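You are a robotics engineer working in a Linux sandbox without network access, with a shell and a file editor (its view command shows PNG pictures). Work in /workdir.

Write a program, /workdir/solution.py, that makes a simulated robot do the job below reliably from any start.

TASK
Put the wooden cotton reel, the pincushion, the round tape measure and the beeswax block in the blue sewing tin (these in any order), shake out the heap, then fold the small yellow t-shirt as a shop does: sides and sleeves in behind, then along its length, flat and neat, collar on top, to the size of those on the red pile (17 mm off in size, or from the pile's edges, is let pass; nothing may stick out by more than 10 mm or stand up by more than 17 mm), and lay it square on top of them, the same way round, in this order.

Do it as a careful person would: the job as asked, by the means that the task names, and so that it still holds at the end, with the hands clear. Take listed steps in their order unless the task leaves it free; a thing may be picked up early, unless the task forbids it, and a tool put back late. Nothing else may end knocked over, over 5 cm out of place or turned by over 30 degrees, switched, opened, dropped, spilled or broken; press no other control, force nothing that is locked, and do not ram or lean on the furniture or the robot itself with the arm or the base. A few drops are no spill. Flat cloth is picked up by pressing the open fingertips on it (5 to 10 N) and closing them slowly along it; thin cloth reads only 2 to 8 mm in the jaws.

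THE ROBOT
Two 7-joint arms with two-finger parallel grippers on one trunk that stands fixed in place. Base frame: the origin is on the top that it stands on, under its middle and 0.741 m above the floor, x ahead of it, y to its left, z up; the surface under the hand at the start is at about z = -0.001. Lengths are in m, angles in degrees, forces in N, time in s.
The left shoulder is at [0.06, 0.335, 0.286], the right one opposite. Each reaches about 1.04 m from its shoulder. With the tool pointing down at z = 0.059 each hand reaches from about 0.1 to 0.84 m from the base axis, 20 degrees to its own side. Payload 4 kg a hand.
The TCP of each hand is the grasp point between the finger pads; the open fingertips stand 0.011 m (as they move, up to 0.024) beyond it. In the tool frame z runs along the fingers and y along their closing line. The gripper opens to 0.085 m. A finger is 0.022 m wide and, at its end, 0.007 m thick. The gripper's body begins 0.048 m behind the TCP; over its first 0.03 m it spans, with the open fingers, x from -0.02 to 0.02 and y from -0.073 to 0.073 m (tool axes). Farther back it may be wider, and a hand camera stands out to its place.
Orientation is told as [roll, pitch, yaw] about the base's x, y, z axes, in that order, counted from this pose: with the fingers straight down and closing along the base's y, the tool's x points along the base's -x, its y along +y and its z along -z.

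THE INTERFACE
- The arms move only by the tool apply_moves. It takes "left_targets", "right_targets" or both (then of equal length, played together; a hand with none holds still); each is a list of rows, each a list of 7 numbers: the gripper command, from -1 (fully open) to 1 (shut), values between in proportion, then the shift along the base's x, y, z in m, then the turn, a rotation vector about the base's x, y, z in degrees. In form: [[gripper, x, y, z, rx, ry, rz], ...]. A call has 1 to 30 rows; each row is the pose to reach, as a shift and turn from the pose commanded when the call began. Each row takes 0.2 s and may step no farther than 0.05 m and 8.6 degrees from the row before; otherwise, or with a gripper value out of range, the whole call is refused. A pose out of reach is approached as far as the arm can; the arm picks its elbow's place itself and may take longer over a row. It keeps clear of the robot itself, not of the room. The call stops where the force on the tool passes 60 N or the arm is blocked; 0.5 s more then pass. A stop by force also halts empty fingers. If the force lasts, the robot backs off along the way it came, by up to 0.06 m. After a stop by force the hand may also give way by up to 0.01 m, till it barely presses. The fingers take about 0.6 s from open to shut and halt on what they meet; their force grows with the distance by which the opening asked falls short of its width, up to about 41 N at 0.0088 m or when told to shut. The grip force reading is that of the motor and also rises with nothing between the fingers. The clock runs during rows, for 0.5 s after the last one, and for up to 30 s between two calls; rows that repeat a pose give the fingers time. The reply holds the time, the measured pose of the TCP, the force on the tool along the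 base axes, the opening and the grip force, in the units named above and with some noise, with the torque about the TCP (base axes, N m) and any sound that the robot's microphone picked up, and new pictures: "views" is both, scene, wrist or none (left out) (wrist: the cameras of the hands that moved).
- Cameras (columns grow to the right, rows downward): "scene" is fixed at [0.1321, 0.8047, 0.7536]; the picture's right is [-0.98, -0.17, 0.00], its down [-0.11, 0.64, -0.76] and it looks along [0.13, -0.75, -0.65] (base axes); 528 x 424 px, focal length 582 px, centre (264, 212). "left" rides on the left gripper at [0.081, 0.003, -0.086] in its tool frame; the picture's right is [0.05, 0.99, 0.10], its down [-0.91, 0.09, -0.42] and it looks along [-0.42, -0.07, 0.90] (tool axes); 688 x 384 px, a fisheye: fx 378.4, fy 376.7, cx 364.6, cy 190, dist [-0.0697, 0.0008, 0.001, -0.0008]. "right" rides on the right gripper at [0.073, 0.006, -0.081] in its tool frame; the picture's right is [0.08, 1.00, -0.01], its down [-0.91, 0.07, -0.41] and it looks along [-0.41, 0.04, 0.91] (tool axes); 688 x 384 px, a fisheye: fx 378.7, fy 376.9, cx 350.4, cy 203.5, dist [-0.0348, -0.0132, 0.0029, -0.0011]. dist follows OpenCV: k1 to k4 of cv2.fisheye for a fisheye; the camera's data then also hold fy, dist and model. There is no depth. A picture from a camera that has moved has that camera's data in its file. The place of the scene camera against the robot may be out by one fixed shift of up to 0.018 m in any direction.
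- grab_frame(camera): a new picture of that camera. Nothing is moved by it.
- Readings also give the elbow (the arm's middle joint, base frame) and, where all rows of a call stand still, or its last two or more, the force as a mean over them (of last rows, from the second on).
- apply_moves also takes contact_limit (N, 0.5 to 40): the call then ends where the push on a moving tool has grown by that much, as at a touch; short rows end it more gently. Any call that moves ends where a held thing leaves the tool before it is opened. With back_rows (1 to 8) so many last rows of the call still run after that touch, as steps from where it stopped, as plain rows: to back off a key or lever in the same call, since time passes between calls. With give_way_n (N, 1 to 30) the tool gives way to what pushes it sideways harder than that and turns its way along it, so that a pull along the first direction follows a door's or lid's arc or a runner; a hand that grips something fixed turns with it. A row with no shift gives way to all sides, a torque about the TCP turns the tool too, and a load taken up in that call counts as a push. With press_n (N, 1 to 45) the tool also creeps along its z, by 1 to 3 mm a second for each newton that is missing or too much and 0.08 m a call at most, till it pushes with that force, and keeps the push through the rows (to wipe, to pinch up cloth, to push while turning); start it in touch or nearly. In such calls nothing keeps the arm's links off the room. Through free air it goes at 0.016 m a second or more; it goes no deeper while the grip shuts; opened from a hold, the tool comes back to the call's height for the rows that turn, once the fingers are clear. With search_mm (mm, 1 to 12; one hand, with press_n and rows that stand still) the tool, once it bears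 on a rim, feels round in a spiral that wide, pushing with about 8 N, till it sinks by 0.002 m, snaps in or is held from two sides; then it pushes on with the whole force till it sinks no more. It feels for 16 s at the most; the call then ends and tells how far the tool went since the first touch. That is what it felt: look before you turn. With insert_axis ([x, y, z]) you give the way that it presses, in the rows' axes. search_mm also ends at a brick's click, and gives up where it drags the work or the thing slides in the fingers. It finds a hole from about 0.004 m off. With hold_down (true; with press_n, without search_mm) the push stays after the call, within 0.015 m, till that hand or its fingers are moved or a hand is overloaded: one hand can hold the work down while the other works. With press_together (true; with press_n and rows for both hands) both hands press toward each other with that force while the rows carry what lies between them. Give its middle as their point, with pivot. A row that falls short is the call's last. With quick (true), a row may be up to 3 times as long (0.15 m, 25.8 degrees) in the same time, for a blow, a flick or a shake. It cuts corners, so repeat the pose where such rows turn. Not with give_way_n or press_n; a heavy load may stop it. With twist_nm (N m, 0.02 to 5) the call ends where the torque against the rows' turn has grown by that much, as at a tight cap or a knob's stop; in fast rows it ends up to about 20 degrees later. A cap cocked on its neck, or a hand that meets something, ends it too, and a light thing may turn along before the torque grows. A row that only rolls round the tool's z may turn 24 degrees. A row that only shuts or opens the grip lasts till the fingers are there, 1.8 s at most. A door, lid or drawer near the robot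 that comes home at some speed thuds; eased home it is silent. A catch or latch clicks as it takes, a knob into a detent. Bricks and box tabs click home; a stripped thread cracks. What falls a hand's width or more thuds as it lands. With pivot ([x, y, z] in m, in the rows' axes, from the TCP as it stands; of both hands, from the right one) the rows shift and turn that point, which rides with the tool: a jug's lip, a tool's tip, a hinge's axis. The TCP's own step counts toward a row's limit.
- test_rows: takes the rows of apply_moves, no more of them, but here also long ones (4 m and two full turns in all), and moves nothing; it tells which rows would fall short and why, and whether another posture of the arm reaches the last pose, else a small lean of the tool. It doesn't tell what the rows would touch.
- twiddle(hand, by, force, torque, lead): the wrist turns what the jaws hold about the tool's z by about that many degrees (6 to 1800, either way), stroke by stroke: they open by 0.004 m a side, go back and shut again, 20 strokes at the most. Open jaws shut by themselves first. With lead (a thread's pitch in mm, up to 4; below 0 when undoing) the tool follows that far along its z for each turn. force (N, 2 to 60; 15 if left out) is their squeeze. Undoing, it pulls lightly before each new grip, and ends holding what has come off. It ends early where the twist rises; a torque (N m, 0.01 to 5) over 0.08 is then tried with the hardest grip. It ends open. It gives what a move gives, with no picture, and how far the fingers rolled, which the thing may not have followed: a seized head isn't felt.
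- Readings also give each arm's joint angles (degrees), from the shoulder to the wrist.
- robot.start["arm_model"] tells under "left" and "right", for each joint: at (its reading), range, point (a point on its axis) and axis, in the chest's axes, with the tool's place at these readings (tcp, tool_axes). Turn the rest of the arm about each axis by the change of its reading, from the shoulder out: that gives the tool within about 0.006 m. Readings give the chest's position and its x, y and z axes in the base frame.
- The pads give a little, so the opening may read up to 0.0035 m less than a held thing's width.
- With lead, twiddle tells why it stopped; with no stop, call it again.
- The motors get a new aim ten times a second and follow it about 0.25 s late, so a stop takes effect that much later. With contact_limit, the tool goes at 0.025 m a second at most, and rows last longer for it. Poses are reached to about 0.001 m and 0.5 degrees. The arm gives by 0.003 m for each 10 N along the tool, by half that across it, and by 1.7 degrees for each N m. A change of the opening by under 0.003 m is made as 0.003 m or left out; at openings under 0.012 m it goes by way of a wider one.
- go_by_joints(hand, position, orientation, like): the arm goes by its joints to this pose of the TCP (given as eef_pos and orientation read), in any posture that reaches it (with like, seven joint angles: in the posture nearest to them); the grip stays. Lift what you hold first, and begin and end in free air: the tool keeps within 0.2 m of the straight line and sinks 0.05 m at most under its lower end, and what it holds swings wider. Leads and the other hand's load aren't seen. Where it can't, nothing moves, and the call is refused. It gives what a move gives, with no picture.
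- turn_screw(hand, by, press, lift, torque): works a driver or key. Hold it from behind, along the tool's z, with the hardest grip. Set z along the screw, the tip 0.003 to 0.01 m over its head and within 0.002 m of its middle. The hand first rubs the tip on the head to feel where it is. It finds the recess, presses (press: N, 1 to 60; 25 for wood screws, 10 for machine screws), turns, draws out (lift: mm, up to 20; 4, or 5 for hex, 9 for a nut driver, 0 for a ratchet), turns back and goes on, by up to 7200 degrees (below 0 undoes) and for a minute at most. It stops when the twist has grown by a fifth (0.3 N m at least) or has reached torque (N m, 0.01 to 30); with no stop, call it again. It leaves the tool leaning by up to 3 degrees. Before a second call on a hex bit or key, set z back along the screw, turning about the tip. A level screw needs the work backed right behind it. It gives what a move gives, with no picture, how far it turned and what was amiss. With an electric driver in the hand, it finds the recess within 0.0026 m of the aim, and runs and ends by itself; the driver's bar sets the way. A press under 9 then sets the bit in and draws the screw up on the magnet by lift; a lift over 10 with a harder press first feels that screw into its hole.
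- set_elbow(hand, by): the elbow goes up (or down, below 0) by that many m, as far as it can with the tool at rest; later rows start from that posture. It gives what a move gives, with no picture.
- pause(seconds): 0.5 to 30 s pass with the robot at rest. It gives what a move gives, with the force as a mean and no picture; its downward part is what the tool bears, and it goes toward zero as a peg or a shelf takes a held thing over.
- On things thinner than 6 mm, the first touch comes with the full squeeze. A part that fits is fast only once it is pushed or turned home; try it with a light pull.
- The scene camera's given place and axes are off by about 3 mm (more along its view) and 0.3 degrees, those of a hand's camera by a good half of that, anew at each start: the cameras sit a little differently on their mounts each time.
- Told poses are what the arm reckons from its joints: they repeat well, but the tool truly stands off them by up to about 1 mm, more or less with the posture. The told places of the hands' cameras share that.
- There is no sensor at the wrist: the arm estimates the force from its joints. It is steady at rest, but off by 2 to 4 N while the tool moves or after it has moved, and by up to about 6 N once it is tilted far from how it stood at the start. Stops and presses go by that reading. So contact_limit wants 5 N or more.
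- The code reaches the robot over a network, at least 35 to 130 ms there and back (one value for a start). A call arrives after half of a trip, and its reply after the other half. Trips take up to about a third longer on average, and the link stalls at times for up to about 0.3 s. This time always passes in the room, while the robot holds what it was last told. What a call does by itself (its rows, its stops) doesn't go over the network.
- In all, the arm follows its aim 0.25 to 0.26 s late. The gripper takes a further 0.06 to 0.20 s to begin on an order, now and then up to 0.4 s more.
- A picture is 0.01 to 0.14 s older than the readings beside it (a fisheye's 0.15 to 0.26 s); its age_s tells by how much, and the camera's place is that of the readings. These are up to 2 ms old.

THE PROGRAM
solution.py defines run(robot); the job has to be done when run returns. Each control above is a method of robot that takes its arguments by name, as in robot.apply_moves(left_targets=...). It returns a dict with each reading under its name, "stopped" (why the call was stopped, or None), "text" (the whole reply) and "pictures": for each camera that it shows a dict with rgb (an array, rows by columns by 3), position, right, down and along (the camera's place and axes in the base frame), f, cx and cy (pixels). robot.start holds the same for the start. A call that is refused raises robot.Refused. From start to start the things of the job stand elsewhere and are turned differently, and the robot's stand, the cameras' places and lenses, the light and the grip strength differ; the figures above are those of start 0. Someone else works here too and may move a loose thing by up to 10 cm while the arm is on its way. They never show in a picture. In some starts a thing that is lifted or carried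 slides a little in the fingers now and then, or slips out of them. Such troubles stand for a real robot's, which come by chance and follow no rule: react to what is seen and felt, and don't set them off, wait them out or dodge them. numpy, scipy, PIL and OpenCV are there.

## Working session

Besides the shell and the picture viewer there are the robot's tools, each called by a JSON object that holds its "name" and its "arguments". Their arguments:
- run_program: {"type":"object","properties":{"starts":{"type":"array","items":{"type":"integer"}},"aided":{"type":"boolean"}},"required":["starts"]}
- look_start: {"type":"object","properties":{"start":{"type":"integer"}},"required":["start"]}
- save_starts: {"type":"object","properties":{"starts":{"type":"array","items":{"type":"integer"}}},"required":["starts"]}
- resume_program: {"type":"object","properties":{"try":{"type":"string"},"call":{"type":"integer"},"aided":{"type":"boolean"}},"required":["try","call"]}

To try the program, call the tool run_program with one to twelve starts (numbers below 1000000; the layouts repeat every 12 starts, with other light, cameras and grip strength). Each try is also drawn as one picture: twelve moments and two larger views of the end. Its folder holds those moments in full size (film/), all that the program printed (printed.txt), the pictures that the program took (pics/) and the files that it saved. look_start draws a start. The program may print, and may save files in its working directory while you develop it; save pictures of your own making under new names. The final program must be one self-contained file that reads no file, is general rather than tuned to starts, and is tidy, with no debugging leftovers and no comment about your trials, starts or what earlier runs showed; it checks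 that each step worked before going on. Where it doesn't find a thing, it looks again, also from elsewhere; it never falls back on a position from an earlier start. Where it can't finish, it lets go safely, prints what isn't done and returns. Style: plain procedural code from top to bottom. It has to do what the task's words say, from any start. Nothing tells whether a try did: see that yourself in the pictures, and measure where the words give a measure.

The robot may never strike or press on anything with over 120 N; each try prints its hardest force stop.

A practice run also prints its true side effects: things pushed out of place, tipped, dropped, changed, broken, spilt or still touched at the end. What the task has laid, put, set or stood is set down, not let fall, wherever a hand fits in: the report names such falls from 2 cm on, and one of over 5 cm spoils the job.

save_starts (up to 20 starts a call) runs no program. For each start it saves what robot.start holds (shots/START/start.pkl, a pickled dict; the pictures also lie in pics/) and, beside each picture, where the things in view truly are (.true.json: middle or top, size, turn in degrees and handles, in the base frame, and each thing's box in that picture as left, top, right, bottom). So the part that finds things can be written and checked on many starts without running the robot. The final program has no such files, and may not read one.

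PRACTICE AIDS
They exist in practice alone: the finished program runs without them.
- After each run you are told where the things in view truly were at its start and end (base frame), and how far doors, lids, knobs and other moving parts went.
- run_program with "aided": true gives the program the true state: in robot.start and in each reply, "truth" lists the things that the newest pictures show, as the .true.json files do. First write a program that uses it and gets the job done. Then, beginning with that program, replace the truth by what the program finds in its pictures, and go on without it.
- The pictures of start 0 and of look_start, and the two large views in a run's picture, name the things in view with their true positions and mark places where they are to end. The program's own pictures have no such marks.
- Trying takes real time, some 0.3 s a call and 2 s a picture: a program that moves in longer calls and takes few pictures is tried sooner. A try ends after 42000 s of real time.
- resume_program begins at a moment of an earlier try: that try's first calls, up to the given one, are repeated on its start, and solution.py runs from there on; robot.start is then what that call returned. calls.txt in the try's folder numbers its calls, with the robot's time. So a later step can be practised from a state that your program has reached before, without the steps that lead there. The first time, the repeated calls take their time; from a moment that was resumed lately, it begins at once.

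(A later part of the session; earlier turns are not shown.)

```bash
cd /workdir && wc -l dev/*.py && cat dev/f_pile.py dev/g_job.py dev/y_params.py dev/e.py
```

```text
   525 dev/a_motion.py
    18 dev/ac.py
   203 dev/b_vision.py
   140 dev/c_room.py
    15 dev/chk.py
    18 dev/collect.py
    14 dev/crop.py
   141 dev/d_things.py
    11 dev/e.py
   288 dev/e_cloth.py
    19 dev/e_dry.py
    13 dev/e_lamp.py
    11 dev/e_main.py
     4 dev/ed.py
     5 dev/embed.py
   228 dev/f_pile.py
    34 dev/fake.py
    20 dev/fitik.py
   160 dev/g_job.py
    11 dev/gaps.py
    40 dev/geo.py
    22 dev/kin.py
    12 dev/lay.py
   101 dev/lib0.py
    25 dev/maps.py
    24 dev/maps0.py
    22 dev/maps1.py
    17 dev/mk.py
    10 dev/mosaic.py
    39 dev/off.py
    14 dev/pk.py
    15 dev/plot.py
    31 dev/pre.py
    27 dev/res.py
    27 dev/sc.py
    15 dev/sf.py
    19 dev/sheet.py
    23 dev/st.py
    12 dev/strip.py
    39 dev/tab.py
    33 dev/top.py
     9 dev/v.py
     2 dev/y_params.py
    55 dev/z_dev.py
    50 dev/z_exp.py
  2561 total


# ---------------------------------------------------------------- onto the pile

GRIP_DEPTH = 0.02                   # how far in from its edge the folded shirt is pinched
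UNROLL = 0.028                      # how much farther its fold gets as the fingers let it go
AXLE = 0.044                        # how far behind its middle it turns when it is trailed
BODY = (0.2, 0.176)                 # a folded shirt without its collar
CORNERS = np.array([(1, 1), (-1, 1), (-1, -1), (1, -1)]) * PILE[:2] / 2
RIM = np.linspace(CORNERS, np.roll(CORNERS, 1, 0), 5, endpoint=False).reshape(-1, 2)
DRAG_RADIUS = 0.058                 # how far from its middle the pile's drag on the table acts

# Where the pile can be pushed, and the way into it there.
SPOTS = np.array([(x, side * PILE[1] / 2, -90 * side) for side in (-1, 1) for x in (-0.075, 0, 0.075)]
                 + [(end * PILE[0] / 2, y, 90 + 90 * end) for end in (-1, 1) for y in (-0.06, 0, 0.06)])


def see_pile():
    """Find the frame of the pile's top shirt, with x toward its collar and away from its print."""
    pictures = view(patch(st['pile'], (-0.14, -0.12), (0.14, 0.12), PILE[2]), (0.4, 0.48))
    frame, score = find(pictures, 'pile', st['pile'], 0.12)
    expect(score > SURE, 'the red pile is not to be seen')
    red, cells = from_above(pictures, redness, frame, 0.14, 0.034)[0], grid(0.14, CELL)
    inner = (np.abs(cells) < 0.07).all(2)
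    red = red > 0.45 * np.median(red[inner])
    if cells[inner & ~red][:, 0].sum() > 0:
        frame, red = shifted(frame, 0, 0, 180), red[::-1, ::-1]
    exact = packet_of(frame, outline_of(red))[0]
    st['pile'][:] = exact if length(exact[:2] - frame[:2]) < 0.015 and abs(exact[2] - frame[2]) < 4 else frame


def off_body(frame, points):
    return beside(shifted(frame, -0.009), BODY, points)


def follow_pile():
    """Correct the frame of the pile's top shirt by what the newest pictures show of it beside the yellow one."""
    red, known = from_above(st['pictures'], redness, st['pile'], 0.2, 0.036)
    yellow = from_above(st['pictures'], yellowness, st['pile'], 0.2, 0.036)[0] > 0.22
    votes = np.where(red > 0.6, 1, -1) * (known & ~ndimage.binary_dilation(yellow, disc(3)) & (grid(0.2, CELL)[..., 0] < 0.06))
    shifts = np.array([np.insert(grid(0.05, CELL), 2, yaw, axis=2) for yaw in range(-12, 13)])
    bodies = [off_body(np.array([0, 0, yaw]), grid(0.15, CELL)) < 0 for yaw in shifts[:, 0, 0, 2]]
    scores = [cv2.matchTemplate(votes.astype(np.float32), body.astype(np.float32), cv2.TM_CCORR) for body in bodies]
    st['pile'][:] = shifted(st['pile'], *shifts.reshape(-1, 3)[(scores - length(shifts * [1500, 1500, 3])).argmax()])


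def see_packet(near):
    height, st['loose'] = level(near) + 0.012, near[2]
    outline = see_cloth(near, patch(near, (-0.14, -0.12), (0.14, 0.12), height), height, (0.4, 0.48))
    expect(print_shows(outline), 'the front of the shirt is not on top')
    rough = best_fit(outline, CORNERS, 36)
    packet, outline = packet_of(shifted(near, *rough), into(rough, outline))
    expect(overlap(outline, CORNERS) > 0.8, 'the folded shirt is out of shape')
    return packet, outline


def fold_edge(outline):
    return np.median(edge(outline[:, ::-1], np.linspace(-0.06, 0.06, 7), -1))


def routes(packet, goal):
    """The frames along many routes on which the shirt, drawn by its fold, follows like a trailer to the goal.

    Each is made of a straight, a bend, a straight, a bend and a straight; a radius above zero bends to the left.
    """
    radii = np.outer((1, -1), (0.07, 0.095, 0.125, 0.17, 0.25)).ravel()
    lead, first, second, last = np.transpose([*itertools.product(np.arange(0, 0.25, 0.04), radii, radii, (0, 0.03, 0.08, 0.15, 0.22, 0.3))])
    yaw = packet[2] + 180
    between = out_of(goal, np.c_[AXLE + last, -second]) - out_of(packet, np.c_[AXLE - lead, -first])
    slant = np.arcsin(np.clip((second - first) / length(between), -1, 1))
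    across = bearing(between) - np.degrees(slant)
    bends = [np.abs(radius) * np.radians(np.sign(radius) * angle % 360) for radius, angle in ((first, across - yaw), (second, goal[2] + 180 - across))]
    legs = [(lead, np.inf), (bends[0], first), (length(between) * np.cos(slant), np.inf), (bends[1], second), (last, np.inf)]
    left, place = np.linspace(0, sum(long for long, _ in legs), 40), out_of(packet, (AXLE, 0))
    for long, radius in legs:
        part = np.clip(left, 0, long)
        angle = np.degrees(part / radius)
        left, place, yaw = left - long, place + (part * np.sinc(angle / 360))[..., None] * heading(yaw + angle / 2), yaw + angle
    return np.dstack([(place + AXLE * heading(yaw))[..., :2], yaw - 180])[:, np.abs(slant) < 1.5]


def best_route(packet, pile):
    """The frames along a short, smooth route with room round it that brings the folded shirt onto a pile."""
    frames = routes(packet, shifted(pile, UNROLL, P['aside']))
    swept = placed(frames[1:], RIM)
    steps, turns = length(np.diff(frames[..., :2], axis=0)), np.radians(np.diff(frames[..., 2], axis=0))
    near = np.clip(1 - beside(pile, PILE, swept).min(2) / 0.06, 0.0, 2.5)
    room = free_room(swept, but='pile').min(2)
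    crowded = lack(room, 0.025, 0.002) + lack(room, 0.005, 0.0005)
    costs = (steps * (10 + 20 * near + crowded) + turns ** 2 / steps * (0.1 + 8 * near + (turns / steps / 12) ** 4)).sum(0)
    return {'cost': costs.min(), 'frames': frames[:, costs.argmin()], 'pile': pile}


def best_landing(packet):
    """The best route onto the pile, which may be turned toward it where room is short."""
    def turned(yaw):
        pile = shifted(st['home'], 0, np.clip(yaw / 500, -0.022, 0.022), yaw)
        room = free_room(out_of(pile, RIM), but='pile').min()
        return dearer(best_route(packet, pile), (yaw != 0) * (20 + abs(yaw) / 2 + lack(room, 0.005, 0.001)))

    return cheapest(map(turned, (0, -12, 12, -22, 22, -31, 31, -40, 40)), 65)


def pushed(x, y, way, far):
    """How the pile shifts and turns in its own frame when a fingertip pushes a spot of its rim this far."""
    along, across, _ = heading(way).T
    spin = (x * across - y * along) / (DRAG_RADIUS ** 2 + x * x + y * y)
    angle = np.degrees(spin * far)
    drift = (along + spin * y) * heading(angle / 2).T + (across - spin * x) * heading(angle / 2 + 90).T
    return np.c_[(far * np.sinc(angle / 360) * drift[:2]).T, angle]


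def plan_push(x, y, way, far):
    """A plan to push the pile with the side of the fingers, whose tips reach down to its lowest shirt."""
    first, middle, last = (shifted(shifted(st['pile'], *shift), x, y, way) for shift in pushed(x, y, np.full(3, way), np.linspace(0, far, 3)))
    stations = ((first, 0.02, 0.14, 25), (first, 0.02, 0.07, 8), (first, 0.02, 0, 0), (middle, 0, 0, 0), (last, 0, 0, 0),
                (last, 0.02, 0.003, 0), (last, 0.02, 0.14, 25))

    def planned(lean, hand):
        path = [(out_of(frame, (-back - FINGER / 2, 0), 0.006 + abs(lean) / 5000 + up),
                 turn(lean * heading(frame[2])) @ tool(frame[2], 11, frame[2]), slack) for frame, back, up, slack in stations]
        return dearer(plan_either_way({hand: path}, 0.01), abs(lean) / 5)

    return cheapest(itertools.starmap(planned, itertools.product((0, 18, -18, 32, -32, 44, -44), HANDS)), 20)


def push(spot):
    """Push the pile (x, y, way, how far) and note where that should leave it."""
    best = plan_push(*spot)
    begin(best)
    (hand, path), = best['path'].items()
    if move({hand: [(*path[0], 0.01), path[1]]}) and move({hand: [path[2]]}, contact_limit=6):
        move({hand: path[3:]}, 0.015)
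        st['pile'][:] = shifted(st['pile'], *pushed(*np.transpose([spot]))[0])
    else:
        move({hand: path[1::-1]})


def next_push(goal):
    """The first of the two pushes that bring the pile nearest to a frame."""
    reach = [plan_push(*spot, 0.04)['cost'] for spot in SPOTS]
    which, slant, far = np.transpose([*itertools.product(range(len(SPOTS)), (0, -20, 20), np.arange(0, 0.11, 0.006))])
    pushes = np.c_[SPOTS[which.astype(int)] + np.outer(slant, (0, 0, 1)), far]
    shifts, costs = pushed(*pushes.T), (far > 0) * (3 + np.take(reach, which.astype(int)) / 10 + 20 * far + np.abs(slant) / 20)
    misses = (length(placed(shifts, shifts[:, :2]) - into(st['pile'], goal)) / 0.005) ** 2
    misses += ((shifts[:, 2:] + shifts[:, 2] - wrap(goal[2] - st['pile'][2])) / 2) ** 2
    room = free_room(out_of(st['pile'], placed(shifts, RIM)), but='pile').min(1)
    total = (misses + costs).min(1) + costs + lack(room, min(0.015, room[0]), 0.002) + BARRED * (far == 0) - 5 * far
    return pushes[total.argmin()]


def push_pile(goal, see, first=None):
    """Push the pile to a frame, after a first push if one is given; `see` finds it anew. False if it doesn't get there."""
    box = st['boxes'].pop('pile')
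    try:
        for attempt in range(7):
            miss = length(st['pile'][:2] - goal[:2]) + abs(wrap(st['pile'][2] - goal[2])) / 400
            if first is None and miss < 0.017 + 0.002 * attempt:
                return True
            push(first or next_push(goal))
            see()
            first = None
        return False
    finally:
        st['boxes']['pile'] = box


def plan_transfer(packet, outline):
    """A plan to drag the folded shirt low along the best route, lifting its fold only over the pile's edge."""
    packet = shifted(packet, fold_edge(outline) + PILE[0] / 2)
    frames, grip = best_route(packet, st['pile'])['frames'], np.array([(GRIP_DEPTH - PILE[0] / 2, 0)])
    places = placed(frames, grip)[:, 0]
    run = np.cumsum(length(np.diff(places, axis=0, prepend=places[:1])))
    fold = beside(st['pile'], PILE, placed(frames, grip + np.outer((-0.08, 0, 0.08), (0, 1))))
    first, rim = (run[off > -0.005].max(initial=0) for off in (fold.min(1), fold[:, 1]))
    nodes = np.linspace(0, run[-1], 2 + int(run[-1] / 0.04))
    heights = np.interp(nodes, [first - 0.12, first - 0.035, min(rim + 0.015, run[-1] - 0.05), run[-1]], [0.035, P['lift'], P['lift'], PILE[2] + 0.02])
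    frames = np.column_stack([np.interp(nodes, run, column) for column in frames.T])
    places, outs = placed(frames, grip)[:, 0], frames[:, 2] + 180
    path = [(at(place, height), tool(angle + 90), 58) for place, height, angle in zip(places, heights, outs)]
    end, axes, _ = path.pop()
    path += [(end + far * heading(outs[-1]), axes, 35) for far in (0, 0.06)]
    return cheapest(plan_pinch({hand: (at(places[0], 0.004), outs[0])}, {hand: path[1:]}, 2 * GRIP_DEPTH) for hand in HANDS)


def draw_onto_pile(packet, outline):
    """Draw the folded shirt onto the pile, follow the top shirt as far as that slips along, and let go."""
    (hand, path), = pinch(plan_transfer(packet, outline)).items()
    kept(move({hand: path[:-1]}, 0.025))
    axes, yaw = upright(hand), st['pile'][2]

    def over_fold(far, height):
        return (out_of(st['pile'], (GRIP_DEPTH + UNROLL - PILE[0] / 2 - far, P['aside']), PILE[2] + height), turn((st['pile'][2] - yaw) * UP) @ axes, 46)

    for _ in range(4):
        st['pictures'] = [look(hand)]
        follow_pile()
        behind = length((over_fold(0, 0)[0] - pose(hand)[0])[:2])
        kept(carry({hand: [over_fold(0, 0.02)]}, pace=0.015))
        if behind < 0.008:
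            break
    carry({hand: [over_fold(0, 0.012)]})
    move({hand: [(None, None, 0.025)]})
    carry({hand: [over_fold(0.035, 0.024), over_fold(0.035, 0.12)]}, pace=0.02)


def edges_off():
    """Look at the shirt on the pile: how far each of its four edges lies out beyond the pile's."""
    points = out_of(*see_packet(st['pile']))
    follow_pile()
    points = into(st['pile'], points)
    return np.r_[points.max(0), -points.min(0)] - np.tile(PILE[:2], 2) / 2


def lay_on_pile(packet, outline):
    """Turn the pile toward the folded shirt if need be, draw the shirt onto it and push the pile square and back."""
    see_pile()
    landing = best_landing(packet)['pile']
    st['boxes']['shirt'] = (packet, PILE)
    try:
        push_pile(landing, see_pile)
    finally:
        del st['boxes']['shirt']
    landing = st['pile'].copy()
    draw_onto_pile(*see_packet(packet))
    expect(np.abs(edges_off()).max() < P['final'], 'the shirt does not lie square on the pile')
    drawn = -into(landing, st['pile'])[0]
    push_pile(st['home'], edges_off, (-PILE[0] / 2, 0, 0, drawn + 0.004) if drawn > 0.008 else None)


# ---------------------------------------------------------------- the job

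def best_frame(frames, costs, judge, good, apart):
    """The best of some frames by their rough costs, together with what a closer look by `judge` adds."""
    tried = []
    while len(tried) < 20 and len(frames) and min(tried, default=(np.inf,))[0] > costs.min() + good + 5 * len(tried):
        frame = frames[costs.argmin()]
        tried.append((costs.min() + judge(frame), *frame))
        different = length(frames[:, :2] - frame[:2]) + 0.002 * np.abs(frames[:, 2] - frame[2]) > apart
        frames, costs = frames[different], costs[different]
    expect(tried, 'there is no room on the table')
    return np.array(min(tried)[1:])


def reach_cost(hand, places, x, y, *outs):
    """A rough cost for a hand to pinch at a spot, best with the first of these bearings, for each of many folding places."""
    leans, outs = np.radians([0, 16, -16, 25, -25, 35, -35])[:, None, None, None], np.array(outs)[:, None]
    tips = np.c_[placed(places, np.array([(x, y)]))[:, 0], np.zeros(len(places))]
    span = length(tips + (TIP + WRIST) * (np.sin(leans) * heading(places[:, 2] + outs + 90) + np.cos(leans) * UP) - shoulder(hand))
    costs = lack(span, 0.28, 0.015) + lack(-span, -0.68, 0.012) + lack(-span, -0.712, 0.001) + 6 * leans[..., 0] ** 2
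    costs += np.abs(outs - outs[0]) / 3 + lack(length(tips[:, :2] - shoulder(hand)[:2]), 0.27, 0.008)
    return costs.min((0, 1)) + lack(np.abs(beside(st['board'], BOARD, tips)), 0.048, 0.009)


def pinching_cost(places, first, second):
    """The same for both hands at two spots."""
    return np.minimum(*(reach_cost('left', places, *a) + reach_cost('right', places, *b) for a, b in ((first, second), (second, first))))


def folding_cost(place):
    st['place'], cost = place, plan_length(shifted(place, 0.012), outline_of(filled(STRIP)))['cost']
    for side in (-1, 1):
        cost += plan_side(place, outline_of(filled(OPEN)), side, side * WIDTH / 2)['cost'] if cost < BARRED else BARRED
    return cost


def opening_cost(across):
    st['across'] = across
    return plan_shoulders(outline_of(filled(ACROSS)))['cost']


def choose_place():
    """Choose where to fold, with room for the open shirt and its edges in reach, and where to lay it across first."""
    places = np.array([shifted(st['table'], along, out, yaw - 90) for along in np.arange(0.25, TABLE[0] - 0.25, 0.015)
                       for out in np.arange(0.25, 0.5, 0.015) for yaw in range(-40, 41, 10)])
    places = places[free_room(placed(places, RIM - [0.13, 0]), but='pile').min(1) > 0]
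    room = free_room(placed(places, outline_of(filled(OPEN))[::20])).min(1)
    places, room = places[room > 0], room[room > 0]
    costs = lack(room, 0.035, 0.006) + lack(free_room(placed(places, OPEN[[3, 5, 6, 8]])), 0.085, 0.012).sum(1)
    costs += (places[:, 2] / 20) ** 2 + ((places[:, 2] + 90 - st['table'][2]) / 15) ** 2
    costs += pinching_cost(places, (0.2, 0.07, 0, 35), (0.2, -0.07, 0, -35))
    for side in (-1, 1):
        costs += pinching_cost(places, (-0.16, 0.16 * side, 90 * side, 125 * side, 170 * side), (0.11, 0.24 * side, 90 * side))
    st['place'] = best_frame(places, costs, folding_cost, 40, 0.03)
    shifts = lattice((-0.08, -0.06), (0.08, 0.06), 13)
    places = np.array([shifted(st['place'], *shift) for shift in shifts])
    costs = lack(free_room(placed(places, ACROSS)).min(1), 0.06, 0.008) + (length(shifts) / 0.03) ** 2
    st['across'] = best_frame(places, costs + pinching_cost(places, (-0.058, 0.235, 82, 57), (0.17, -0.008, 12, -13)), opening_cost, 30, 0.025)


def see_heap():
    """Search the table for the yellow shirt, and give a frame at it and its outline."""
    for frame in [st['place'], st['pile']] + [shifted(st['table'], along, 0.4) for along in (0.35, 1.1)]:
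        with contextlib.suppress(Failed):
            outline = see_cloth(frame, patch(frame, (-0.3, -0.15), (0, 0.15)), 0.01)
            middle = shifted(frame, *outline.mean(0))
            if level(middle) < PILE[2] and np.abs(outline).max() < REACH - 0.01:
                return frame, outline
            return middle, see_cloth(middle, patch(middle, (-0.15, -0.15), (0.15, 0.15)), level(middle) + 0.01)
    raise Failed('the yellow shirt is not to be seen')


def parking_cost(goal):
    """What it costs to take the tin to a place and back, and to fold while it stands there."""
    cost = 2 * plan_tin(st['tin'], goal)['cost'] + 2 * plan_tin(goal, st['tin'])['cost']
    if cost < BARRED:
        st['boxes']['tin'] = (goal, (*TIN[:2], TIN_FULL))
        cost += folding_cost(st['place'])
        del st['boxes']['tin']
    return cost


def parking_place(heap):
    """A place for the tin that is out of the way of the folding and of the way from there to the pile."""
    home = st['tin']
    goals = np.array([np.r_[shifted(st['table'], along, out)[:2], home[2] + wrap(st['table'][2] + yaw - home[2], 180)]
                      for along in np.arange(0.1, TABLE[0], 0.025) for out in np.arange(0.09, TABLE[1], 0.025) for yaw in (0, 45, 90, 135)])
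    goals = goals[free_room(placed(goals, footprint(TIN))).min(1) > 0.008]
    swept = placed(np.linspace(home, goals, 14)[1:], footprint(TIN, 5))
    room = np.minimum(free_room(swept), beside(*heap, swept)).min((0, 2))
    frames = best_landing(shifted(st['place'], -0.13, 0, 180))['frames']
    busy = [(st['place'], (0.47, 0.52)), (st['board'], BOARD)] + [(frame, PILE) for frame in frames[::2]]
    clear = np.min([beside(*box, swept[-1]).min(1) for box in busy], 0)
    costs = lack(room, 0.02, 0.004) + lack(clear, 0.07, 0.012) + 5 * length(goals[:, :2] - home[:2]) + np.abs(goals[:, 2] - home[2]) / 60
    walls = placed(np.linspace(home, goals, 8), np.array([(TIN[0] / 2, 0), (-TIN[0] / 2, 0)]))
    spans = np.array([length(walls - shoulder(hand)[:2]) for hand in HANDS])
    costs += (lack(spans, 0.25, 0.01) + lack(-spans, -0.66, 0.005) + lack(into(st['table'], walls).min(-1), 0.1, 0.01)).max(1).min((0, 2))
    return best_frame(goals, costs, parking_cost, 30 + folding_cost(st['place']), 0.1)


def spread(frame, outline, tip):
    """Pick the shirt up by a tip, shake it out and lay it open, face down; give its frame and outline."""
    st['loose'] += 100
    take_tip(frame, outline, tip)
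    st['loose'] = st['place'][2]
    take_tail()
    outline = lay_across()
    expect(overlap(into(best_fit(outline, ACROSS, 24), outline), ACROSS) > 0.86, 'the shirt is still tangled')
    expect(not print_shows(outline), 'the shirt lies face up')
    move(pinch(plan_shoulders(outline)))
    release()
    outline = see_cloth(st['place'], patch(st['place'], (-0.21, -0.22), (0.22, 0.22)))
    st['loose'] += -90 if print_shows(outline) else 90
    expect(not print_shows(outline), 'the shirt lies face up')
    frame, outline = lined_up(st['place'], outline)
    expect(overlap(outline, OPEN) > 0.88, 'the shirt does not lie open')
    return frame, outline


def fold(frame, outline):
    """Fold the open shirt's sides in and its collar end over; give the frame and outline of the folded shirt."""
    xs, line = np.linspace(-0.17, 0.13, 13), -WIDTH / 2
    for side in (-1, 1):
        lead_cloth(plan_side(frame, outline, side, line))
        outline = see_cloth(frame, patch(frame, (-0.21, -0.11), (0.23, 0.17 - 0.06 * side)), 0.01)
        expect(np.abs(edge(outline, xs, side) - line).max() < 0.025, 'a side is not folded in straight')
        line = np.median(edge(outline, xs, side)) + WIDTH
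    lead_cloth(plan_length(frame, outline))
    return see_packet(shifted(frame, -0.13, 0, 180))


def put_shirt_away(frame, outline):
    """Shake out, fold and lay the shirt. After a mishap it is taken again by its far corner on the side st['loose']."""
    st['loose'] = st['place'][2]
    tip = outline[(length(outline - outline.mean(0)) - 0.2 * length(outline - into(frame, st['board']))).argmax()]
    for _ in range(P['tries']):
        try:
            return lay_on_pile(*fold(*spread(frame, outline, tip)))
        except Failed as trouble:
            print('Starting again with the shirt:', trouble)
            release()
            frame, outline = see_heap()
            tip = far_corner(frame, outline, st['loose'])
    raise Failed('the shirt could not be folded')


def job():
    survey()
    fill_tin()
    home = st['tin']
    see_pile()
    st['home'] = st['pile'].copy()
    choose_place()
    frame, outline = see_heap()
    move_tin(parking_place((shifted(frame, *(outline.min(0) + outline.max(0)) / 2), np.ptp(outline, axis=0))))
    put_shirt_away(frame, outline)
    move_tin(home)
    fill_tin()
P = dict(wide={'left': 0.12, 'right': 0.1}, high=0.15, more=(0.003, 0.005), ys=(-0.068, 0.068), deep=0.04, tries=6, stretch=0.007, mirror=0, final=0.1, aside=0.007, lift=0.1)
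_overlap = overlap
def main():
    st['table_z'] = -0.004
    variants()
    try: job()
    finally: finish_measure()
def variants():
    n = which()[0]; P.update(tries=3); log('## variant', P, which())
traced('survey', lambda r: (st['table'], st['table_z'])); traced('fill_tin'); traced('see_pile', lambda r: st['pile']); traced('choose_place', lambda r: (into(st['table'], st['place']), st['place'][2] - st['table'][2] + 90, into(st['place'], st['across'])))
traced('move_tin', lambda r: st['tin']); traced('spread'); traced('see_packet', lambda r: (into(st['pile'], r[0]), round(wrap(r[0][2] - st['pile'][2])), np.ptp(r[1], axis=0))); traced('follow_pile', lambda r: (st['pile'], into(st['home'], st['pile']), round(st['pile'][2] - st['home'][2]))); traced('push', lambda r: (into(st['home'], st['pile']), round(st['pile'][2] - st['home'][2]))); traced('next_push', lambda r: r); traced('edges_off', lambda r: r); traced('lay_on_pile')
traced('best_landing', lambda r: (st.update(route=r['frames']), round(r['cost']), round(r['pile'][2] - st['home'][2])))
traced('see_cloth'); traced('see_things', lambda r: np.array(list(st['things'].values())).ravel())
```

```bash
cd /workdir && cat dev/a_motion.py
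```

```text
import contextlib
import itertools

import cv2
import numpy as np
from scipy import ndimage
from scipy.sparse import csgraph
from scipy.spatial.transform import Rotation

HANDS = ('left', 'right')
OTHER = {'left': 'right', 'right': 'left'}
UP = np.array([0.0, 0.0, 1.0])
WIDEST = 0.085                      # opening of the jaws
FINGER = 0.022                      # width of a finger
TIP = 0.024                         # from the TCP to the shut fingertips
WRIST = 0.31                        # from the wrist joint to the TCP
UPPER_ARM, FOREARM = 0.421, 0.314
TABLE = (1.45, 0.80)                # along the back wall, and out from it
SHELF_DEPTH, SHELF_HEIGHT = 0.34, 0.785
BRACKET_HEIGHT = 0.655
UNDER_LAMP = 0.712                  # how high above the table an elbow may be below the shelf's front
BARRED = 1000.0                     # the cost of what can't be done

st = {}                             # the robot, its newest readings and what has been found
chance = np.random.default_rng(0)   # for the search of ways through the joints


class Failed(Exception):
    """A step could not be done."""


def expect(true, trouble):
    if not true:
        raise Failed(trouble)


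# ---------------------------------------------------------------- geometry

def length(v):
    return np.linalg.norm(v, axis=-1)


def unit(v):
    return np.asarray(v, float) / (np.linalg.norm(v, axis=-1, keepdims=True) + 1e-12)


def heading(degrees):
    a = np.radians(degrees)
    return np.stack([np.cos(a), np.sin(a), 0 * a], -1)


def bearing(v):
    return np.degrees(np.arctan2(v[..., 1], v[..., 0]))


def wrap(degrees, period=360.0):
    return (degrees + period / 2) % period - period / 2


def at(point, height=0.0):
    """The place at this height above the table."""
    return np.array([point[0], point[1], st['table_z'] + height])


def turn(vector):
    return Rotation.from_rotvec(vector, degrees=True).as_matrix()


def turn_between(first, second):
    return Rotation.from_matrix(second @ first.T).as_rotvec(degrees=True)


def tool(facing, lean=0.0, toward=0.0):
    """Tool axes: fingers down with the camera on the side `facing`, then leant to point `toward`."""
    return turn(lean * heading(toward - 90)) @ np.column_stack([heading(facing), heading(facing - 90), -UP])


def into(frame, points):
    """Points of the base frame as seen from a frame (x, y, yaw) on the table."""
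    return (np.asarray(points)[..., :2] - frame[:2]) @ heading(frame[2] + np.array([0, 90]))[:, :2].T


def out_of(frame, points, height=0.0):
    """Points given in a frame (x, y, yaw) on the table, as places in the base frame."""
    return at(frame, height) + np.asarray(points, float) @ heading(frame[2] + np.array([0, 90]))


def placed(frames, points):
    """Where points given in a frame lie, for any number of frames."""
    x, y = heading(frames[..., None, 2])[..., :2], heading(frames[..., None, 2] + 90)[..., :2]
    return frames[..., None, :2] + points[:, :1] * x + points[:, 1:] * y


def shifted(frame, x, y=0.0, yaw=0.0):
    return np.r_[out_of(frame, (x, y))[:2], frame[2] + yaw]


def lattice(low, high, count=8):
    return np.reshape(np.stack(np.meshgrid(*np.linspace(low, high, count).T), -1), (-1, 2))


def patch(frame, low, high, height=0.0):
    """Places that cover a rectangle given in a frame."""
    return out_of(frame, lattice(low, high), height)


def footprint(size, count=6):
    return lattice(-np.array(size[:2]) / 2, np.array(size[:2]) / 2, count)


def beside(frame, size, points):
    """How far points lie outside a rectangle; below zero inside it."""
    out = np.abs(into(frame, points)) - np.array(size[:2]) / 2
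    return length(np.maximum(out, 0)) + np.minimum(out.max(-1), 0)


def lack(value, wanted, scale):
    """A cost that grows as a value falls short of what is wanted."""
    return (np.maximum(wanted - value, 0) / scale) ** 2


# ---------------------------------------------------------------- the arms' model

def pose(hand):
    """The place of the fingertips and the tool's axes."""
    axes = Rotation.from_euler('xyz', st['now'][hand + '_orientation'], degrees=True).as_matrix() @ tool(180)
    return st['now'][hand + '_eef_pos'] + TIP * axes[:, 2], axes


def joints(hand):
    return np.array(st['now'][hand + '_joint angles'], float)


def holds(hand):
    return st['gap'][hand] == 0


def shoulder(hand):
    return st['arm'][hand]['shoulder']


def read_arms(start):
    st['arm'] = {}
    for hand in HANDS:
        arm = st['arm'][hand] = {key: np.array(value, float) for key, value in start['arm_model'][hand].items()}
        points = np.vstack([arm['point'], arm['tcp'] + TIP * arm['tool_axes'][2]]) + start['chest position']
        arm.update(foot=points[0], link=np.diff(points, axis=0), shoulder=np.r_[points[0, :2], points[1, 2]],
                   side=0, stoop=-90, cross=np.cross(np.eye(3), unit(arm['axis'])[:, None]))


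def mind_lamp(table_z):
    """Where an upright upper arm would touch the lamp, keep it stooped to the side on which it is."""
    for hand, arm in st['arm'].items():
        headroom = (table_z + UNDER_LAMP - shoulder(hand)[2]) / UPPER_ARM
        if headroom < 0.998 and into(st['table'], shoulder(hand))[1] < SHELF_DEPTH + 0.12:
            arm.update(side=np.sign(joints(hand)[1]), stoop=np.degrees(np.arccos(headroom)))
        else:
            arm.update(side=0, stoop=-90)


def kinematics(hand, q):
    """Fingertips, tool axes, and a point and the direction of each joint's axis, for any number of postures."""
    arm = st['arm'][hand]
    a = np.radians(q - arm['at'])[..., None, None]
    turns = np.eye(3) + np.sin(a) * arm['cross'] + (1 - np.cos(a)) * (arm['cross'] @ arm['cross'])
    for i in range(1, 7):
        turns[..., i, :, :] = turns[..., i - 1, :, :] @ turns[..., i, :, :]
    links = (turns @ arm['link'][..., None])[..., 0]
    ends = arm['foot'] + np.cumsum(links, -2)
    return ends[..., 6, :], turns[..., 6, :, :] @ arm['tool_axes'].T, ends - links, (turns @ arm['axis'][..., None])[..., 0]


def settle(hand, q, tip, axes, free=np.ones(7)):
    """Joint angles for poses by the least change from q, as the arm finds them, and whether they get there."""
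    for _ in range(9):
        now, now_axes, points, directions = kinematics(hand, q)
        spin = axes @ np.swapaxes(now_axes, -1, -2)
        error = np.concatenate([tip - now, 0.5 * (spin - np.swapaxes(spin, -1, -2))[..., [2, 0, 1], [1, 2, 0]]], -1)
        there = (np.abs(error).max(-1) < 0.001) & (np.trace(spin, axis1=-1, axis2=-2) > 2)
        if there.all():
            break
        columns = np.concatenate([np.cross(directions, now[..., None, :] - points), directions], -1) * free[:, None]
        square = np.swapaxes(columns, -1, -2) @ columns + 1e-5 * np.eye(6)
        change = np.degrees(columns @ np.linalg.solve(square, error[..., None]))[..., 0]
        q = q + change * np.minimum(1, 25 / (np.abs(change).max(-1, keepdims=True) + 1e-9))
    return q, there


def postures(hand, tip, axes, twist):
    """Elbow-up joint angles for a row of poses, with the upper arm twisted as given, and whether they get there."""
    wrist = tip - (TIP + WRIST) * axes[:, :, 2] - shoulder(hand)
    span = np.clip(length(wrist), 0.2, 0.73)
    lift = np.arccos((UPPER_ARM ** 2 + span ** 2 - FOREARM ** 2) / (2 * UPPER_ARM * span))
    q = np.zeros((len(axes), 7))
    q[:, 0] = bearing(wrist) * st['arm'][hand]['axis'][0, 2]
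    q[:, 1] = np.degrees(np.arccos(unit(wrist)[:, 2]) - lift)
    q[:, 3] = np.degrees(np.arccos((span ** 2 - UPPER_ARM ** 2 - FOREARM ** 2) / (2 * UPPER_ARM * FOREARM)))
    _, straight, _, directions = kinematics(hand, q)
    m = np.swapaxes(straight, 1, 2) @ axes
    angles = np.degrees([np.arctan2(m[:, 1, 2], m[:, 0, 2]), np.arccos(np.clip(m[:, 2, 2], -1, 1)), np.arctan2(m[:, 2, 1], -m[:, 2, 0])]).T
    angles = np.where(np.abs(angles[:, :1]) > 110, wrap(angles * [1, -1, 1] + [180, 0, 180]), angles)
    q[:, 4:] = angles * np.sign((directions[:, 4:] @ straight)[:, [0, 1, 2], [2, 1, 2]])
    for part in (0.5, 1):
        q[:, 2] = part * twist
        q, there = settle(hand, q, tip, axes, free=np.array([1, 1, 0, 1, 1, 1, 1]))
    q = np.where(st['arm'][hand]['side'] * q[:, 1:2] < 0, q * [1, -1, 1, 1, 1, 1, 1] + [180, 0, 180, 0, 0, 0, 0], q)
    return wrap(q), there


def joint_room(hand, q):
    """Degrees to the nearest end of a joint, to a nearly straight elbow or to the lamp."""
    arm = st['arm'][hand]
    ends = np.minimum(q - arm['range'][:, 0], arm['range'][:, 1] - q).min(-1)
    return np.minimum.reduce([ends, np.abs(q[..., 3]) - 10, arm['side'] * q[..., 1] - arm['stoop']])


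def arm_balls(hand, q):
    """The arm as balls (x, y, z, radius): pedestal, upper arm, forearm, hand and fingers."""
    tip, axes, points, _ = kinematics(hand, q)
    top, elbow, wrist, gap = shoulder(hand), points[..., 3:4, :], points[..., 5:6, :], st['gap'][hand]
    parts = [(0, 0, -0.274, 0.045), (0, 0, -0.224, 0.042), (0, 0, -0.174, 0.042), (0, 0, -0.129, 0.042),
             (0.055, 0.02, -0.184, 0.03), (0.055, -0.02, -0.184, 0.03), (0.083, 0, -0.117, 0.024), (-0.045, 0, -0.144, 0.02)]
    for side in (-1, 1):
        parts += [(0, side * (0.035 + 0.22 * gap), -0.09, 0.02), (0, side * (0.015 + gap / 2), -0.052, 0.016),
                  (0, side * (0.004 + gap / 2), -0.019, 0.011)]
    parts = np.array(parts)
    centres = np.concatenate([top + 0 * elbow - np.array([0.25, 0.19, 0.13, 0.07, 0])[:, None] * UP,
                              top + np.linspace(0.2, 1, 5)[:, None] * (elbow - top),
                              elbow + np.linspace(0.25, 1, 4)[:, None] * (wrist - elbow),
                              tip[..., None, :] + parts[:, :3] @ np.swapaxes(axes, -1, -2)], -2)
    radii = np.r_[[0.05] * 4, 0.068, 0.058, 0.05, 0.05, 0.055, 0.062, 0.054, 0.046, 0.045, 0.052, parts[:, 3]]
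    return np.concatenate([centres, radii[:, None] + 0 * centres[..., :1]], -1)


def ball_gap(some, others):
    a, b = some[..., :3], others[..., :3]
    squares = (a * a).sum(-1)[..., None] + (b * b).sum(-1)[..., None, :] - 2 * a @ np.swapaxes(b, -1, -2)
    return (np.sqrt(np.abs(squares)) - some[..., None, 3] - others[..., None, :, 3]).min((-1, -2))


MAST = np.array([(0, 0, 0.03, 0.055), (0.025, 0, 0.09, 0.038), (-0.05, 0, 0.105, 0.035), (-0.085, 0, 0.11, 0.035)]
                + [(-0.005 - 0.2 * z, 0, 0.11 + z, 0.02) for z in np.arange(0.03, 0.9, 0.03)])


def room_gap(balls):
    """The least distance of an arm from the walls, the shelf, the table, what stands on it and its own pedestal."""
    moving = balls[..., 5:, :]
    along, out = np.moveaxis(into(st['table'], moving), -1, 0)
    height, radius = moving[..., 2] - st['table_z'], moving[..., 3]
    shelf = np.hypot(np.maximum(out - SHELF_DEPTH, 0), np.maximum(SHELF_HEIGHT - height, 0))
    shelf[..., :6] += 0.02          # the elbow passes under it even at its highest
    strut = BRACKET_HEIGHT + (SHELF_HEIGHT - BRACKET_HEIGHT) * out / 0.28
    bracket = np.hypot(np.minimum(np.abs(along - 0.015), np.abs(along - TABLE[0] + 0.015)),
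                       np.maximum.reduce([0.9 * (strut - height), out - 0.28, 0 * out]))
    gaps = [along, out, shelf, bracket]
    for frame, size in st['boxes'].values():
        gaps.append(np.hypot(np.maximum(beside(frame, size, moving), 0), np.maximum(height - size[2], 0)))
    return np.minimum.reduce([(np.minimum.reduce(gaps) - radius).min(-1), (height - radius)[..., :-6].min(-1),
                              ball_gap(moving, MAST), ball_gap(balls[..., 15:, :], balls[..., :7, :])])


# ---------------------------------------------------------------- planning

LEANS = np.array([np.zeros(3)] + [lean * heading(side) for lean in (8, 16, 25, 35, 46, 58, 72, 86) for side in range(0, 360, 30)])


def cut_up(paths, step, swing):
    """Each hand's waypoints (place, axes, a size) with so many put between that no step or turn is too large."""
    result = {hand: [path[0]] for hand, path in paths.items()}
    for k in range(1, max(map(len, paths.values()))):
        legs = {hand: (result[hand][-1], path[min(k, len(path) - 1)]) for hand, path in paths.items()}
        turns = {hand: turn_between(a[1], b[1]) for hand, (a, b) in legs.items()}
        count = int(np.ceil(max(max(length(b[0] - a[0]) / step, length(turns[hand]) / swing, 1) for hand, (a, b) in legs.items())))
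        for hand, (a, b) in legs.items():
            result[hand] += [(a[0] + f * (b[0] - a[0]), turn(f * turns[hand]) @ a[1], (1 - f) * abs(a[2]) + f * abs(b[2]))
                             for f in np.arange(1, count) / count] + [b]
    return result


def strain(hand, q, there, other):
    """The cost of postures: it grows near joint ends, near the room and near the other arm's balls."""
    balls = arm_balls(hand, q)
    gap, room = np.minimum(room_gap(balls), ball_gap(balls, other)), joint_room(hand, q)
    return lack(gap, 0.03, 0.01) + lack(room, 15, 6) + lack(np.abs(q[..., 5]), 20, 12) + BARRED * (~there | (gap < 0.004) | (room < 2.5))


def best_leans(hand, nodes, others, anew):
    """The cheapest way to lean one tool along its nodes (place, axes, lean allowed): cost, axes and postures.

    An allowance below zero keeps the closing line level, so that both fingertips touch together.
    """
    layers = []
    for (tip, wanted, slack), other in zip(nodes, others):
        leans = LEANS[(length(LEANS) <= abs(slack) + 0.5) & ((slack > 0) | (np.abs(LEANS[:, 0]) < 0.1))]
        axes, own = wanted @ turn(leans), 2 * (length(leans) / max(abs(slack), 1)) ** 2
        if layers:
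            swing = length(layers[-1][0][:, None, :, 2] - axes[:, :, 2])
            total = cost[:, None] + 8 * swing ** 2 + (swing / 0.45) ** 6
            back = total.argmin(0)
            q, there = settle(hand, layers[-1][1][back], tip, axes)
            cost = total.min(0) + own + strain(hand, q, there, other) + (np.abs(q - layers[-1][1][back]).max(1) / 40) ** 4
        elif anew:
            twist = np.repeat([0, 25, -25, 55, -55], len(axes))
            axes, back = np.tile(axes, (5, 1, 1)), None
            q, there = postures(hand, tip, axes, twist)
            cost = np.tile(own, 5) + (twist / 60) ** 2 + strain(hand, q, there, other)
        else:
            axes, q, back, cost = pose(hand)[1][None], joints(hand)[None], None, np.zeros(1)
        layers.append((axes, q, back))
    best, chosen = cost.argmin(), []
    for axes, q, back in layers[::-1]:
        chosen.insert(0, (axes[best], q[best]))
        best = None if back is None else back[best]
    return cost.min(), [axes for axes, _ in chosen], np.array([q for _, q in chosen])


def plan(paths, anew=False):
    """Leans and postures for waypoints (place, axes, lean allowed); `anew` leaves the first posture free."""
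    nodes = cut_up(paths, 0.09, 30)
    count = len(next(iter(nodes.values())))
    balls = {hand: [arm_balls(hand, joints(hand))[:5 if hand in paths or anew and not holds(hand) else None]] * count
             for hand in HANDS}
    result = {'cost': {}, 'path': {}, 'q': {}}
    for hand in list(paths) * len(paths):
        result['cost'][hand], axes, result['q'][hand] = best_leans(hand, nodes[hand], balls[OTHER[hand]], anew)
        result['path'][hand] = [(node[0] + FINGER / 2 * abs(a[2, 0]) * UP, a) for node, a in zip(nodes[hand], axes)]
        balls[hand] = arm_balls(hand, result['q'][hand])
    halfway = [arm_balls(hand, (q[1:] + q[:-1]) / 2) for hand, q in result['q'].items()]
    crossing = len(halfway) == 2 and (ball_gap(*halfway) < 0).any()
    return dict(result, cost=sum(result['cost'].values()) + BARRED * crossing)


def cheapest(plans, good=0):
    """The cheapest of some plans, or the first that is good enough."""
    best = {'cost': np.inf}
    for one in plans:
        best = min(best, one, key=lambda one: one['cost'])
        if best['cost'] < good:
            break
    return best


def dearer(one, by):
    return dict(one, cost=one['cost'] + by)


def half_turned(path):
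    return [(tip, axes * [-1, -1, 1], slack) for tip, axes, slack in path]


def plan_either_way(paths, gap):
    """The best plan from a free posture for jaws open this wide, with each tool as given or half a turn round."""
    gaps, st['gap'] = st['gap'], dict(st['gap'], **dict.fromkeys(paths, gap))
    choices = [[(plan({hand: way}, True)['cost'], hand, way) for way in (path, half_turned(path))] for hand, path in paths.items()]
    best = {'cost': np.inf}
    for choice in sorted(itertools.product(*choices), key=lambda choice: sum(c[0] for c in choice)):
        if sum(c[0] for c in choice) < best['cost'] - 1:
            best = cheapest([best, plan({hand: way for _, hand, way in choice}, True)])
    st['gap'] = gaps
    return best


# ---------------------------------------------------------------- moving

def command(name, **arguments):
    st['now'] = getattr(st['robot'], name)(**arguments)
    return st['now']


def jaw(hand):
    return st['now'][hand + '_finger_gap']


def force(hand):
    return np.array(st['now'][hand + '_ft_force'])


def grip_value(gap):
    return float(np.clip(1 - 2 * gap / WIDEST, -1, 1))


def check_rows(rows):
    """Refuse rows in which an arm would fall short or come to touch something."""
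    balls = {hand: arm_balls(hand, joints(hand)) for hand in HANDS}
    for hand in rows:
        angles = [joints(hand)]
        for tip, axes, _ in rows[hand][1:]:
            q, there = settle(hand, angles[-1], tip, axes)
            if not there or joint_room(hand, q) < -2:
                raise Failed('the %s arm does not reach' % hand)
            angles.append(q)
        balls[hand] = arm_balls(hand, np.array(angles))
    gaps = np.minimum.reduce([room_gap(balls[hand]) for hand in rows] + [ball_gap(*balls.values())])
    if gaps.min() < min(0, gaps[0]) - 0.004:
        raise Failed('an arm has no room for its move')


def move(paths, pace=0.045, rest=0, **options):
    """Go along waypoints (fingertips, axes, opening; None keeps one), `pace` metres a row; False if stopped."""
    full = {}
    for hand, path in paths.items():
        full[hand] = [(*pose(hand), st['gap'][hand])]
        for given in path:
            full[hand].append(tuple(old if new is None else new for old, new in zip(full[hand][-1], (*given, None, None))))
    rows = cut_up(full, pace, 24 if options.get('quick') else 8)
    check_rows(rows)
    rows = {hand: [(tip - TIP * axes[:, 2], axes, gap) for tip, axes, gap in row + row[-1:] * rest] for hand, row in rows.items()}
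    for first in range(0, len(next(iter(rows.values()))) - 1, 30):
        targets = {}
        for hand, row in rows.items():
            (origin, origin_axes, _), *part = row[first:first + 31]
            targets[hand + '_targets'] = [[grip_value(gap), *(p - origin), *turn_between(origin_axes, axes)] for p, axes, gap in part]
            st['gap'][hand] = float(part[-1][2])
        if command('apply_moves', **targets, **options)['stopped']:
            return False
    return True


def upright(hand):
    """The tool's axes without its lean."""
    axes = pose(hand)[1]
    return turn(unit(np.cross(axes[:, 2], -UP)) * np.degrees(np.arccos(np.clip(-axes[2, 2], -1, 1)))) @ axes


def carry(paths, **options):
    """Go along waypoints (fingertips, axes, lean allowed), leaning the tools as the arms need."""
    best = plan({hand: [(pose(hand)[0], upright(hand), 90)] + path for hand, path in paths.items()})
    return move({hand: path[1:] for hand, path in best['path'].items()}, **options)


def joint_line(first, second):
    return np.linspace(first, second, 3 + int(np.abs(second - first)[:6].max() / 4 + abs(second - first)[6] / 20))[1:-1]


def is_free(hand, q, other, floor):
    """Which postures keep the least gap and the hand's least height given in `floor`."""
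    balls = arm_balls(hand, q)
    return (np.minimum(room_gap(balls), ball_gap(balls, other)) >= floor[0]) & ((balls[:, 13:, 2] - balls[:, 13:, 3]).min(1) >= floor[1])


def drawn_in(hand, q):
    """A posture with the forearm pointing about as in q and the hand close to the pedestal."""
    toward = q[0] - q[2]
    twist = np.copysign(135, q[2] - toward) * (st['arm'][hand]['side'] > 0)
    return np.array([np.clip(toward + twist, -170, 170), 20 if twist else -18, twist, 120, -twist / 9, 78, q[6]])


def joint_route(hand, goal):
    """Postures that lead to the goal by straight lines in the joints; None if no way is found."""
    now = joints(hand)
    other = arm_balls(OTHER[hand], joints(OTHER[hand]))
    ends = arm_balls(hand, np.array([now, goal]))
    if ball_gap(ends[1], other) < 0 or joint_room(hand, goal) < 0:
        return None
    floor = (min(0.014, room_gap(ends).min(), ball_gap(ends, other).min()) - 0.002,
             min(st['table_z'] + 0.14, (ends[:, 13:, 2] - ends[:, 13:, 3]).min()) - 0.01)
    spread = np.linspace(4, 45, 240)[:, None] * [1, 0.6, 1, 0.6, 0.5, 0.6, 0.3]
    vias = now + np.clip(chance.uniform(-0.3, 1.3, (len(spread), 1)), 0, 1) * (goal - now) + chance.normal(0, spread)
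    vias[:100:4] = [drawn_in(hand, via) for via in vias[:100:4]] + chance.normal(0, spread[:100:4])
    nodes = np.vstack([now, goal, vias[(joint_room(hand, vias) > 4) & is_free(hand, vias, other, floor)]])
    costs = np.abs(nodes[:, None] - nodes).max(2) + 15
    for _ in range(1500):
        route, onward = [0], csgraph.dijkstra(costs, indices=1, return_predecessors=True)[1]
        if onward[0] < 0:
            break
        while route[-1] != 1 and is_free(hand, joint_line(nodes[route[-1]], nodes[onward[route[-1]]]), other, floor).all():
            route.append(onward[route[-1]])
        if route[-1] == 1:
            return list(nodes[route[1:]])
        blocked = [route[-1], onward[route[-1]]]
        costs[blocked] += 4
        costs[blocked, blocked[::-1]] = np.inf
    return None


def go_to_posture(hand, goal):
    """Take an empty hand through free air to these joint angles; False if no way is found."""
    route = joint_route(hand, goal) if np.abs(goal - joints(hand)).max() > 1 else []
    while route:
        tip, axes, _, _ = kinematics(hand, route[0])
        orientation = Rotation.from_matrix(axes @ tool(180).T).as_euler('xyz', degrees=True)
        try:
            command('go_by_joints', hand=hand, position=(tip - TIP * axes[:, 2]).tolist(),
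                    orientation=orientation.tolist(), like=route[0].tolist())
        except st['robot'].Refused:
            if np.abs(route[0] - joints(hand)).max() < 15:
                return False
            route.insert(0, (route[0] + joints(hand)) / 2)
            continue
        if st['now']['stopped']:
            raise Failed('the %s arm was stopped on its way' % hand)
        route.pop(0)
    return route is not None


def make_way(hand, balls):
    """Park an empty hand well clear of these balls, unless it is so already; False if no way is found."""
    if holds(hand) or ball_gap(arm_balls(hand, joints(hand))[6:], balls) > 0.035:
        return True
    side, far, high, twist = np.transpose([*itertools.product(range(-170, 171, 10), (0.23, 0.28, 0.35, 0.45), (0.17, 0.3),
                                                              (0, 45, -45) if st['arm'][hand]['side'] else (0,))])
    tips = at(shoulder(hand)) + far[:, None] * heading(side) + high[:, None] * UP
    q, there = postures(hand, tips, np.array([tool(s) for s in side]), twist)
    q[:, 6] = np.clip(joints(hand)[6], -150, 150)
    cost = (strain(hand, q, there, arm_balls(OTHER[hand], joints(OTHER[hand]))) + np.abs(q - joints(hand)).max(1) / 30
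            + lack(ball_gap(arm_balls(hand, q)[:, 6:], balls), 0.08, 0.015))
    return any(go_to_posture(hand, q[i]) for i in np.argsort(cost)[:24:3] if cost[i] < BARRED)


def begin(best):
    """Take the empty hands to where a plan begins, and an idle hand out of its way."""
    def arrive(hand):
        if hand in best['q']:
            return go_to_posture(hand, best['q'][hand][0])
        return make_way(hand, arm_balls(OTHER[hand], best['q'][OTHER[hand]]).reshape(-1, 4))

    expect(best['cost'] < BARRED, 'the arms do not reach')
    order = sorted(HANDS, key=lambda hand: hand in best['q'])
    for first, second in (order, order, order[::-1]) * 2:
        there = arrive(first)
        if arrive(second) and (there or arrive(first)):
            return
        for hand in (hand for hand in (second, first, second) if not holds(hand)):
            go_to_posture(hand, drawn_in(hand, joints(hand)))
    raise Failed('the arms find no way')
```

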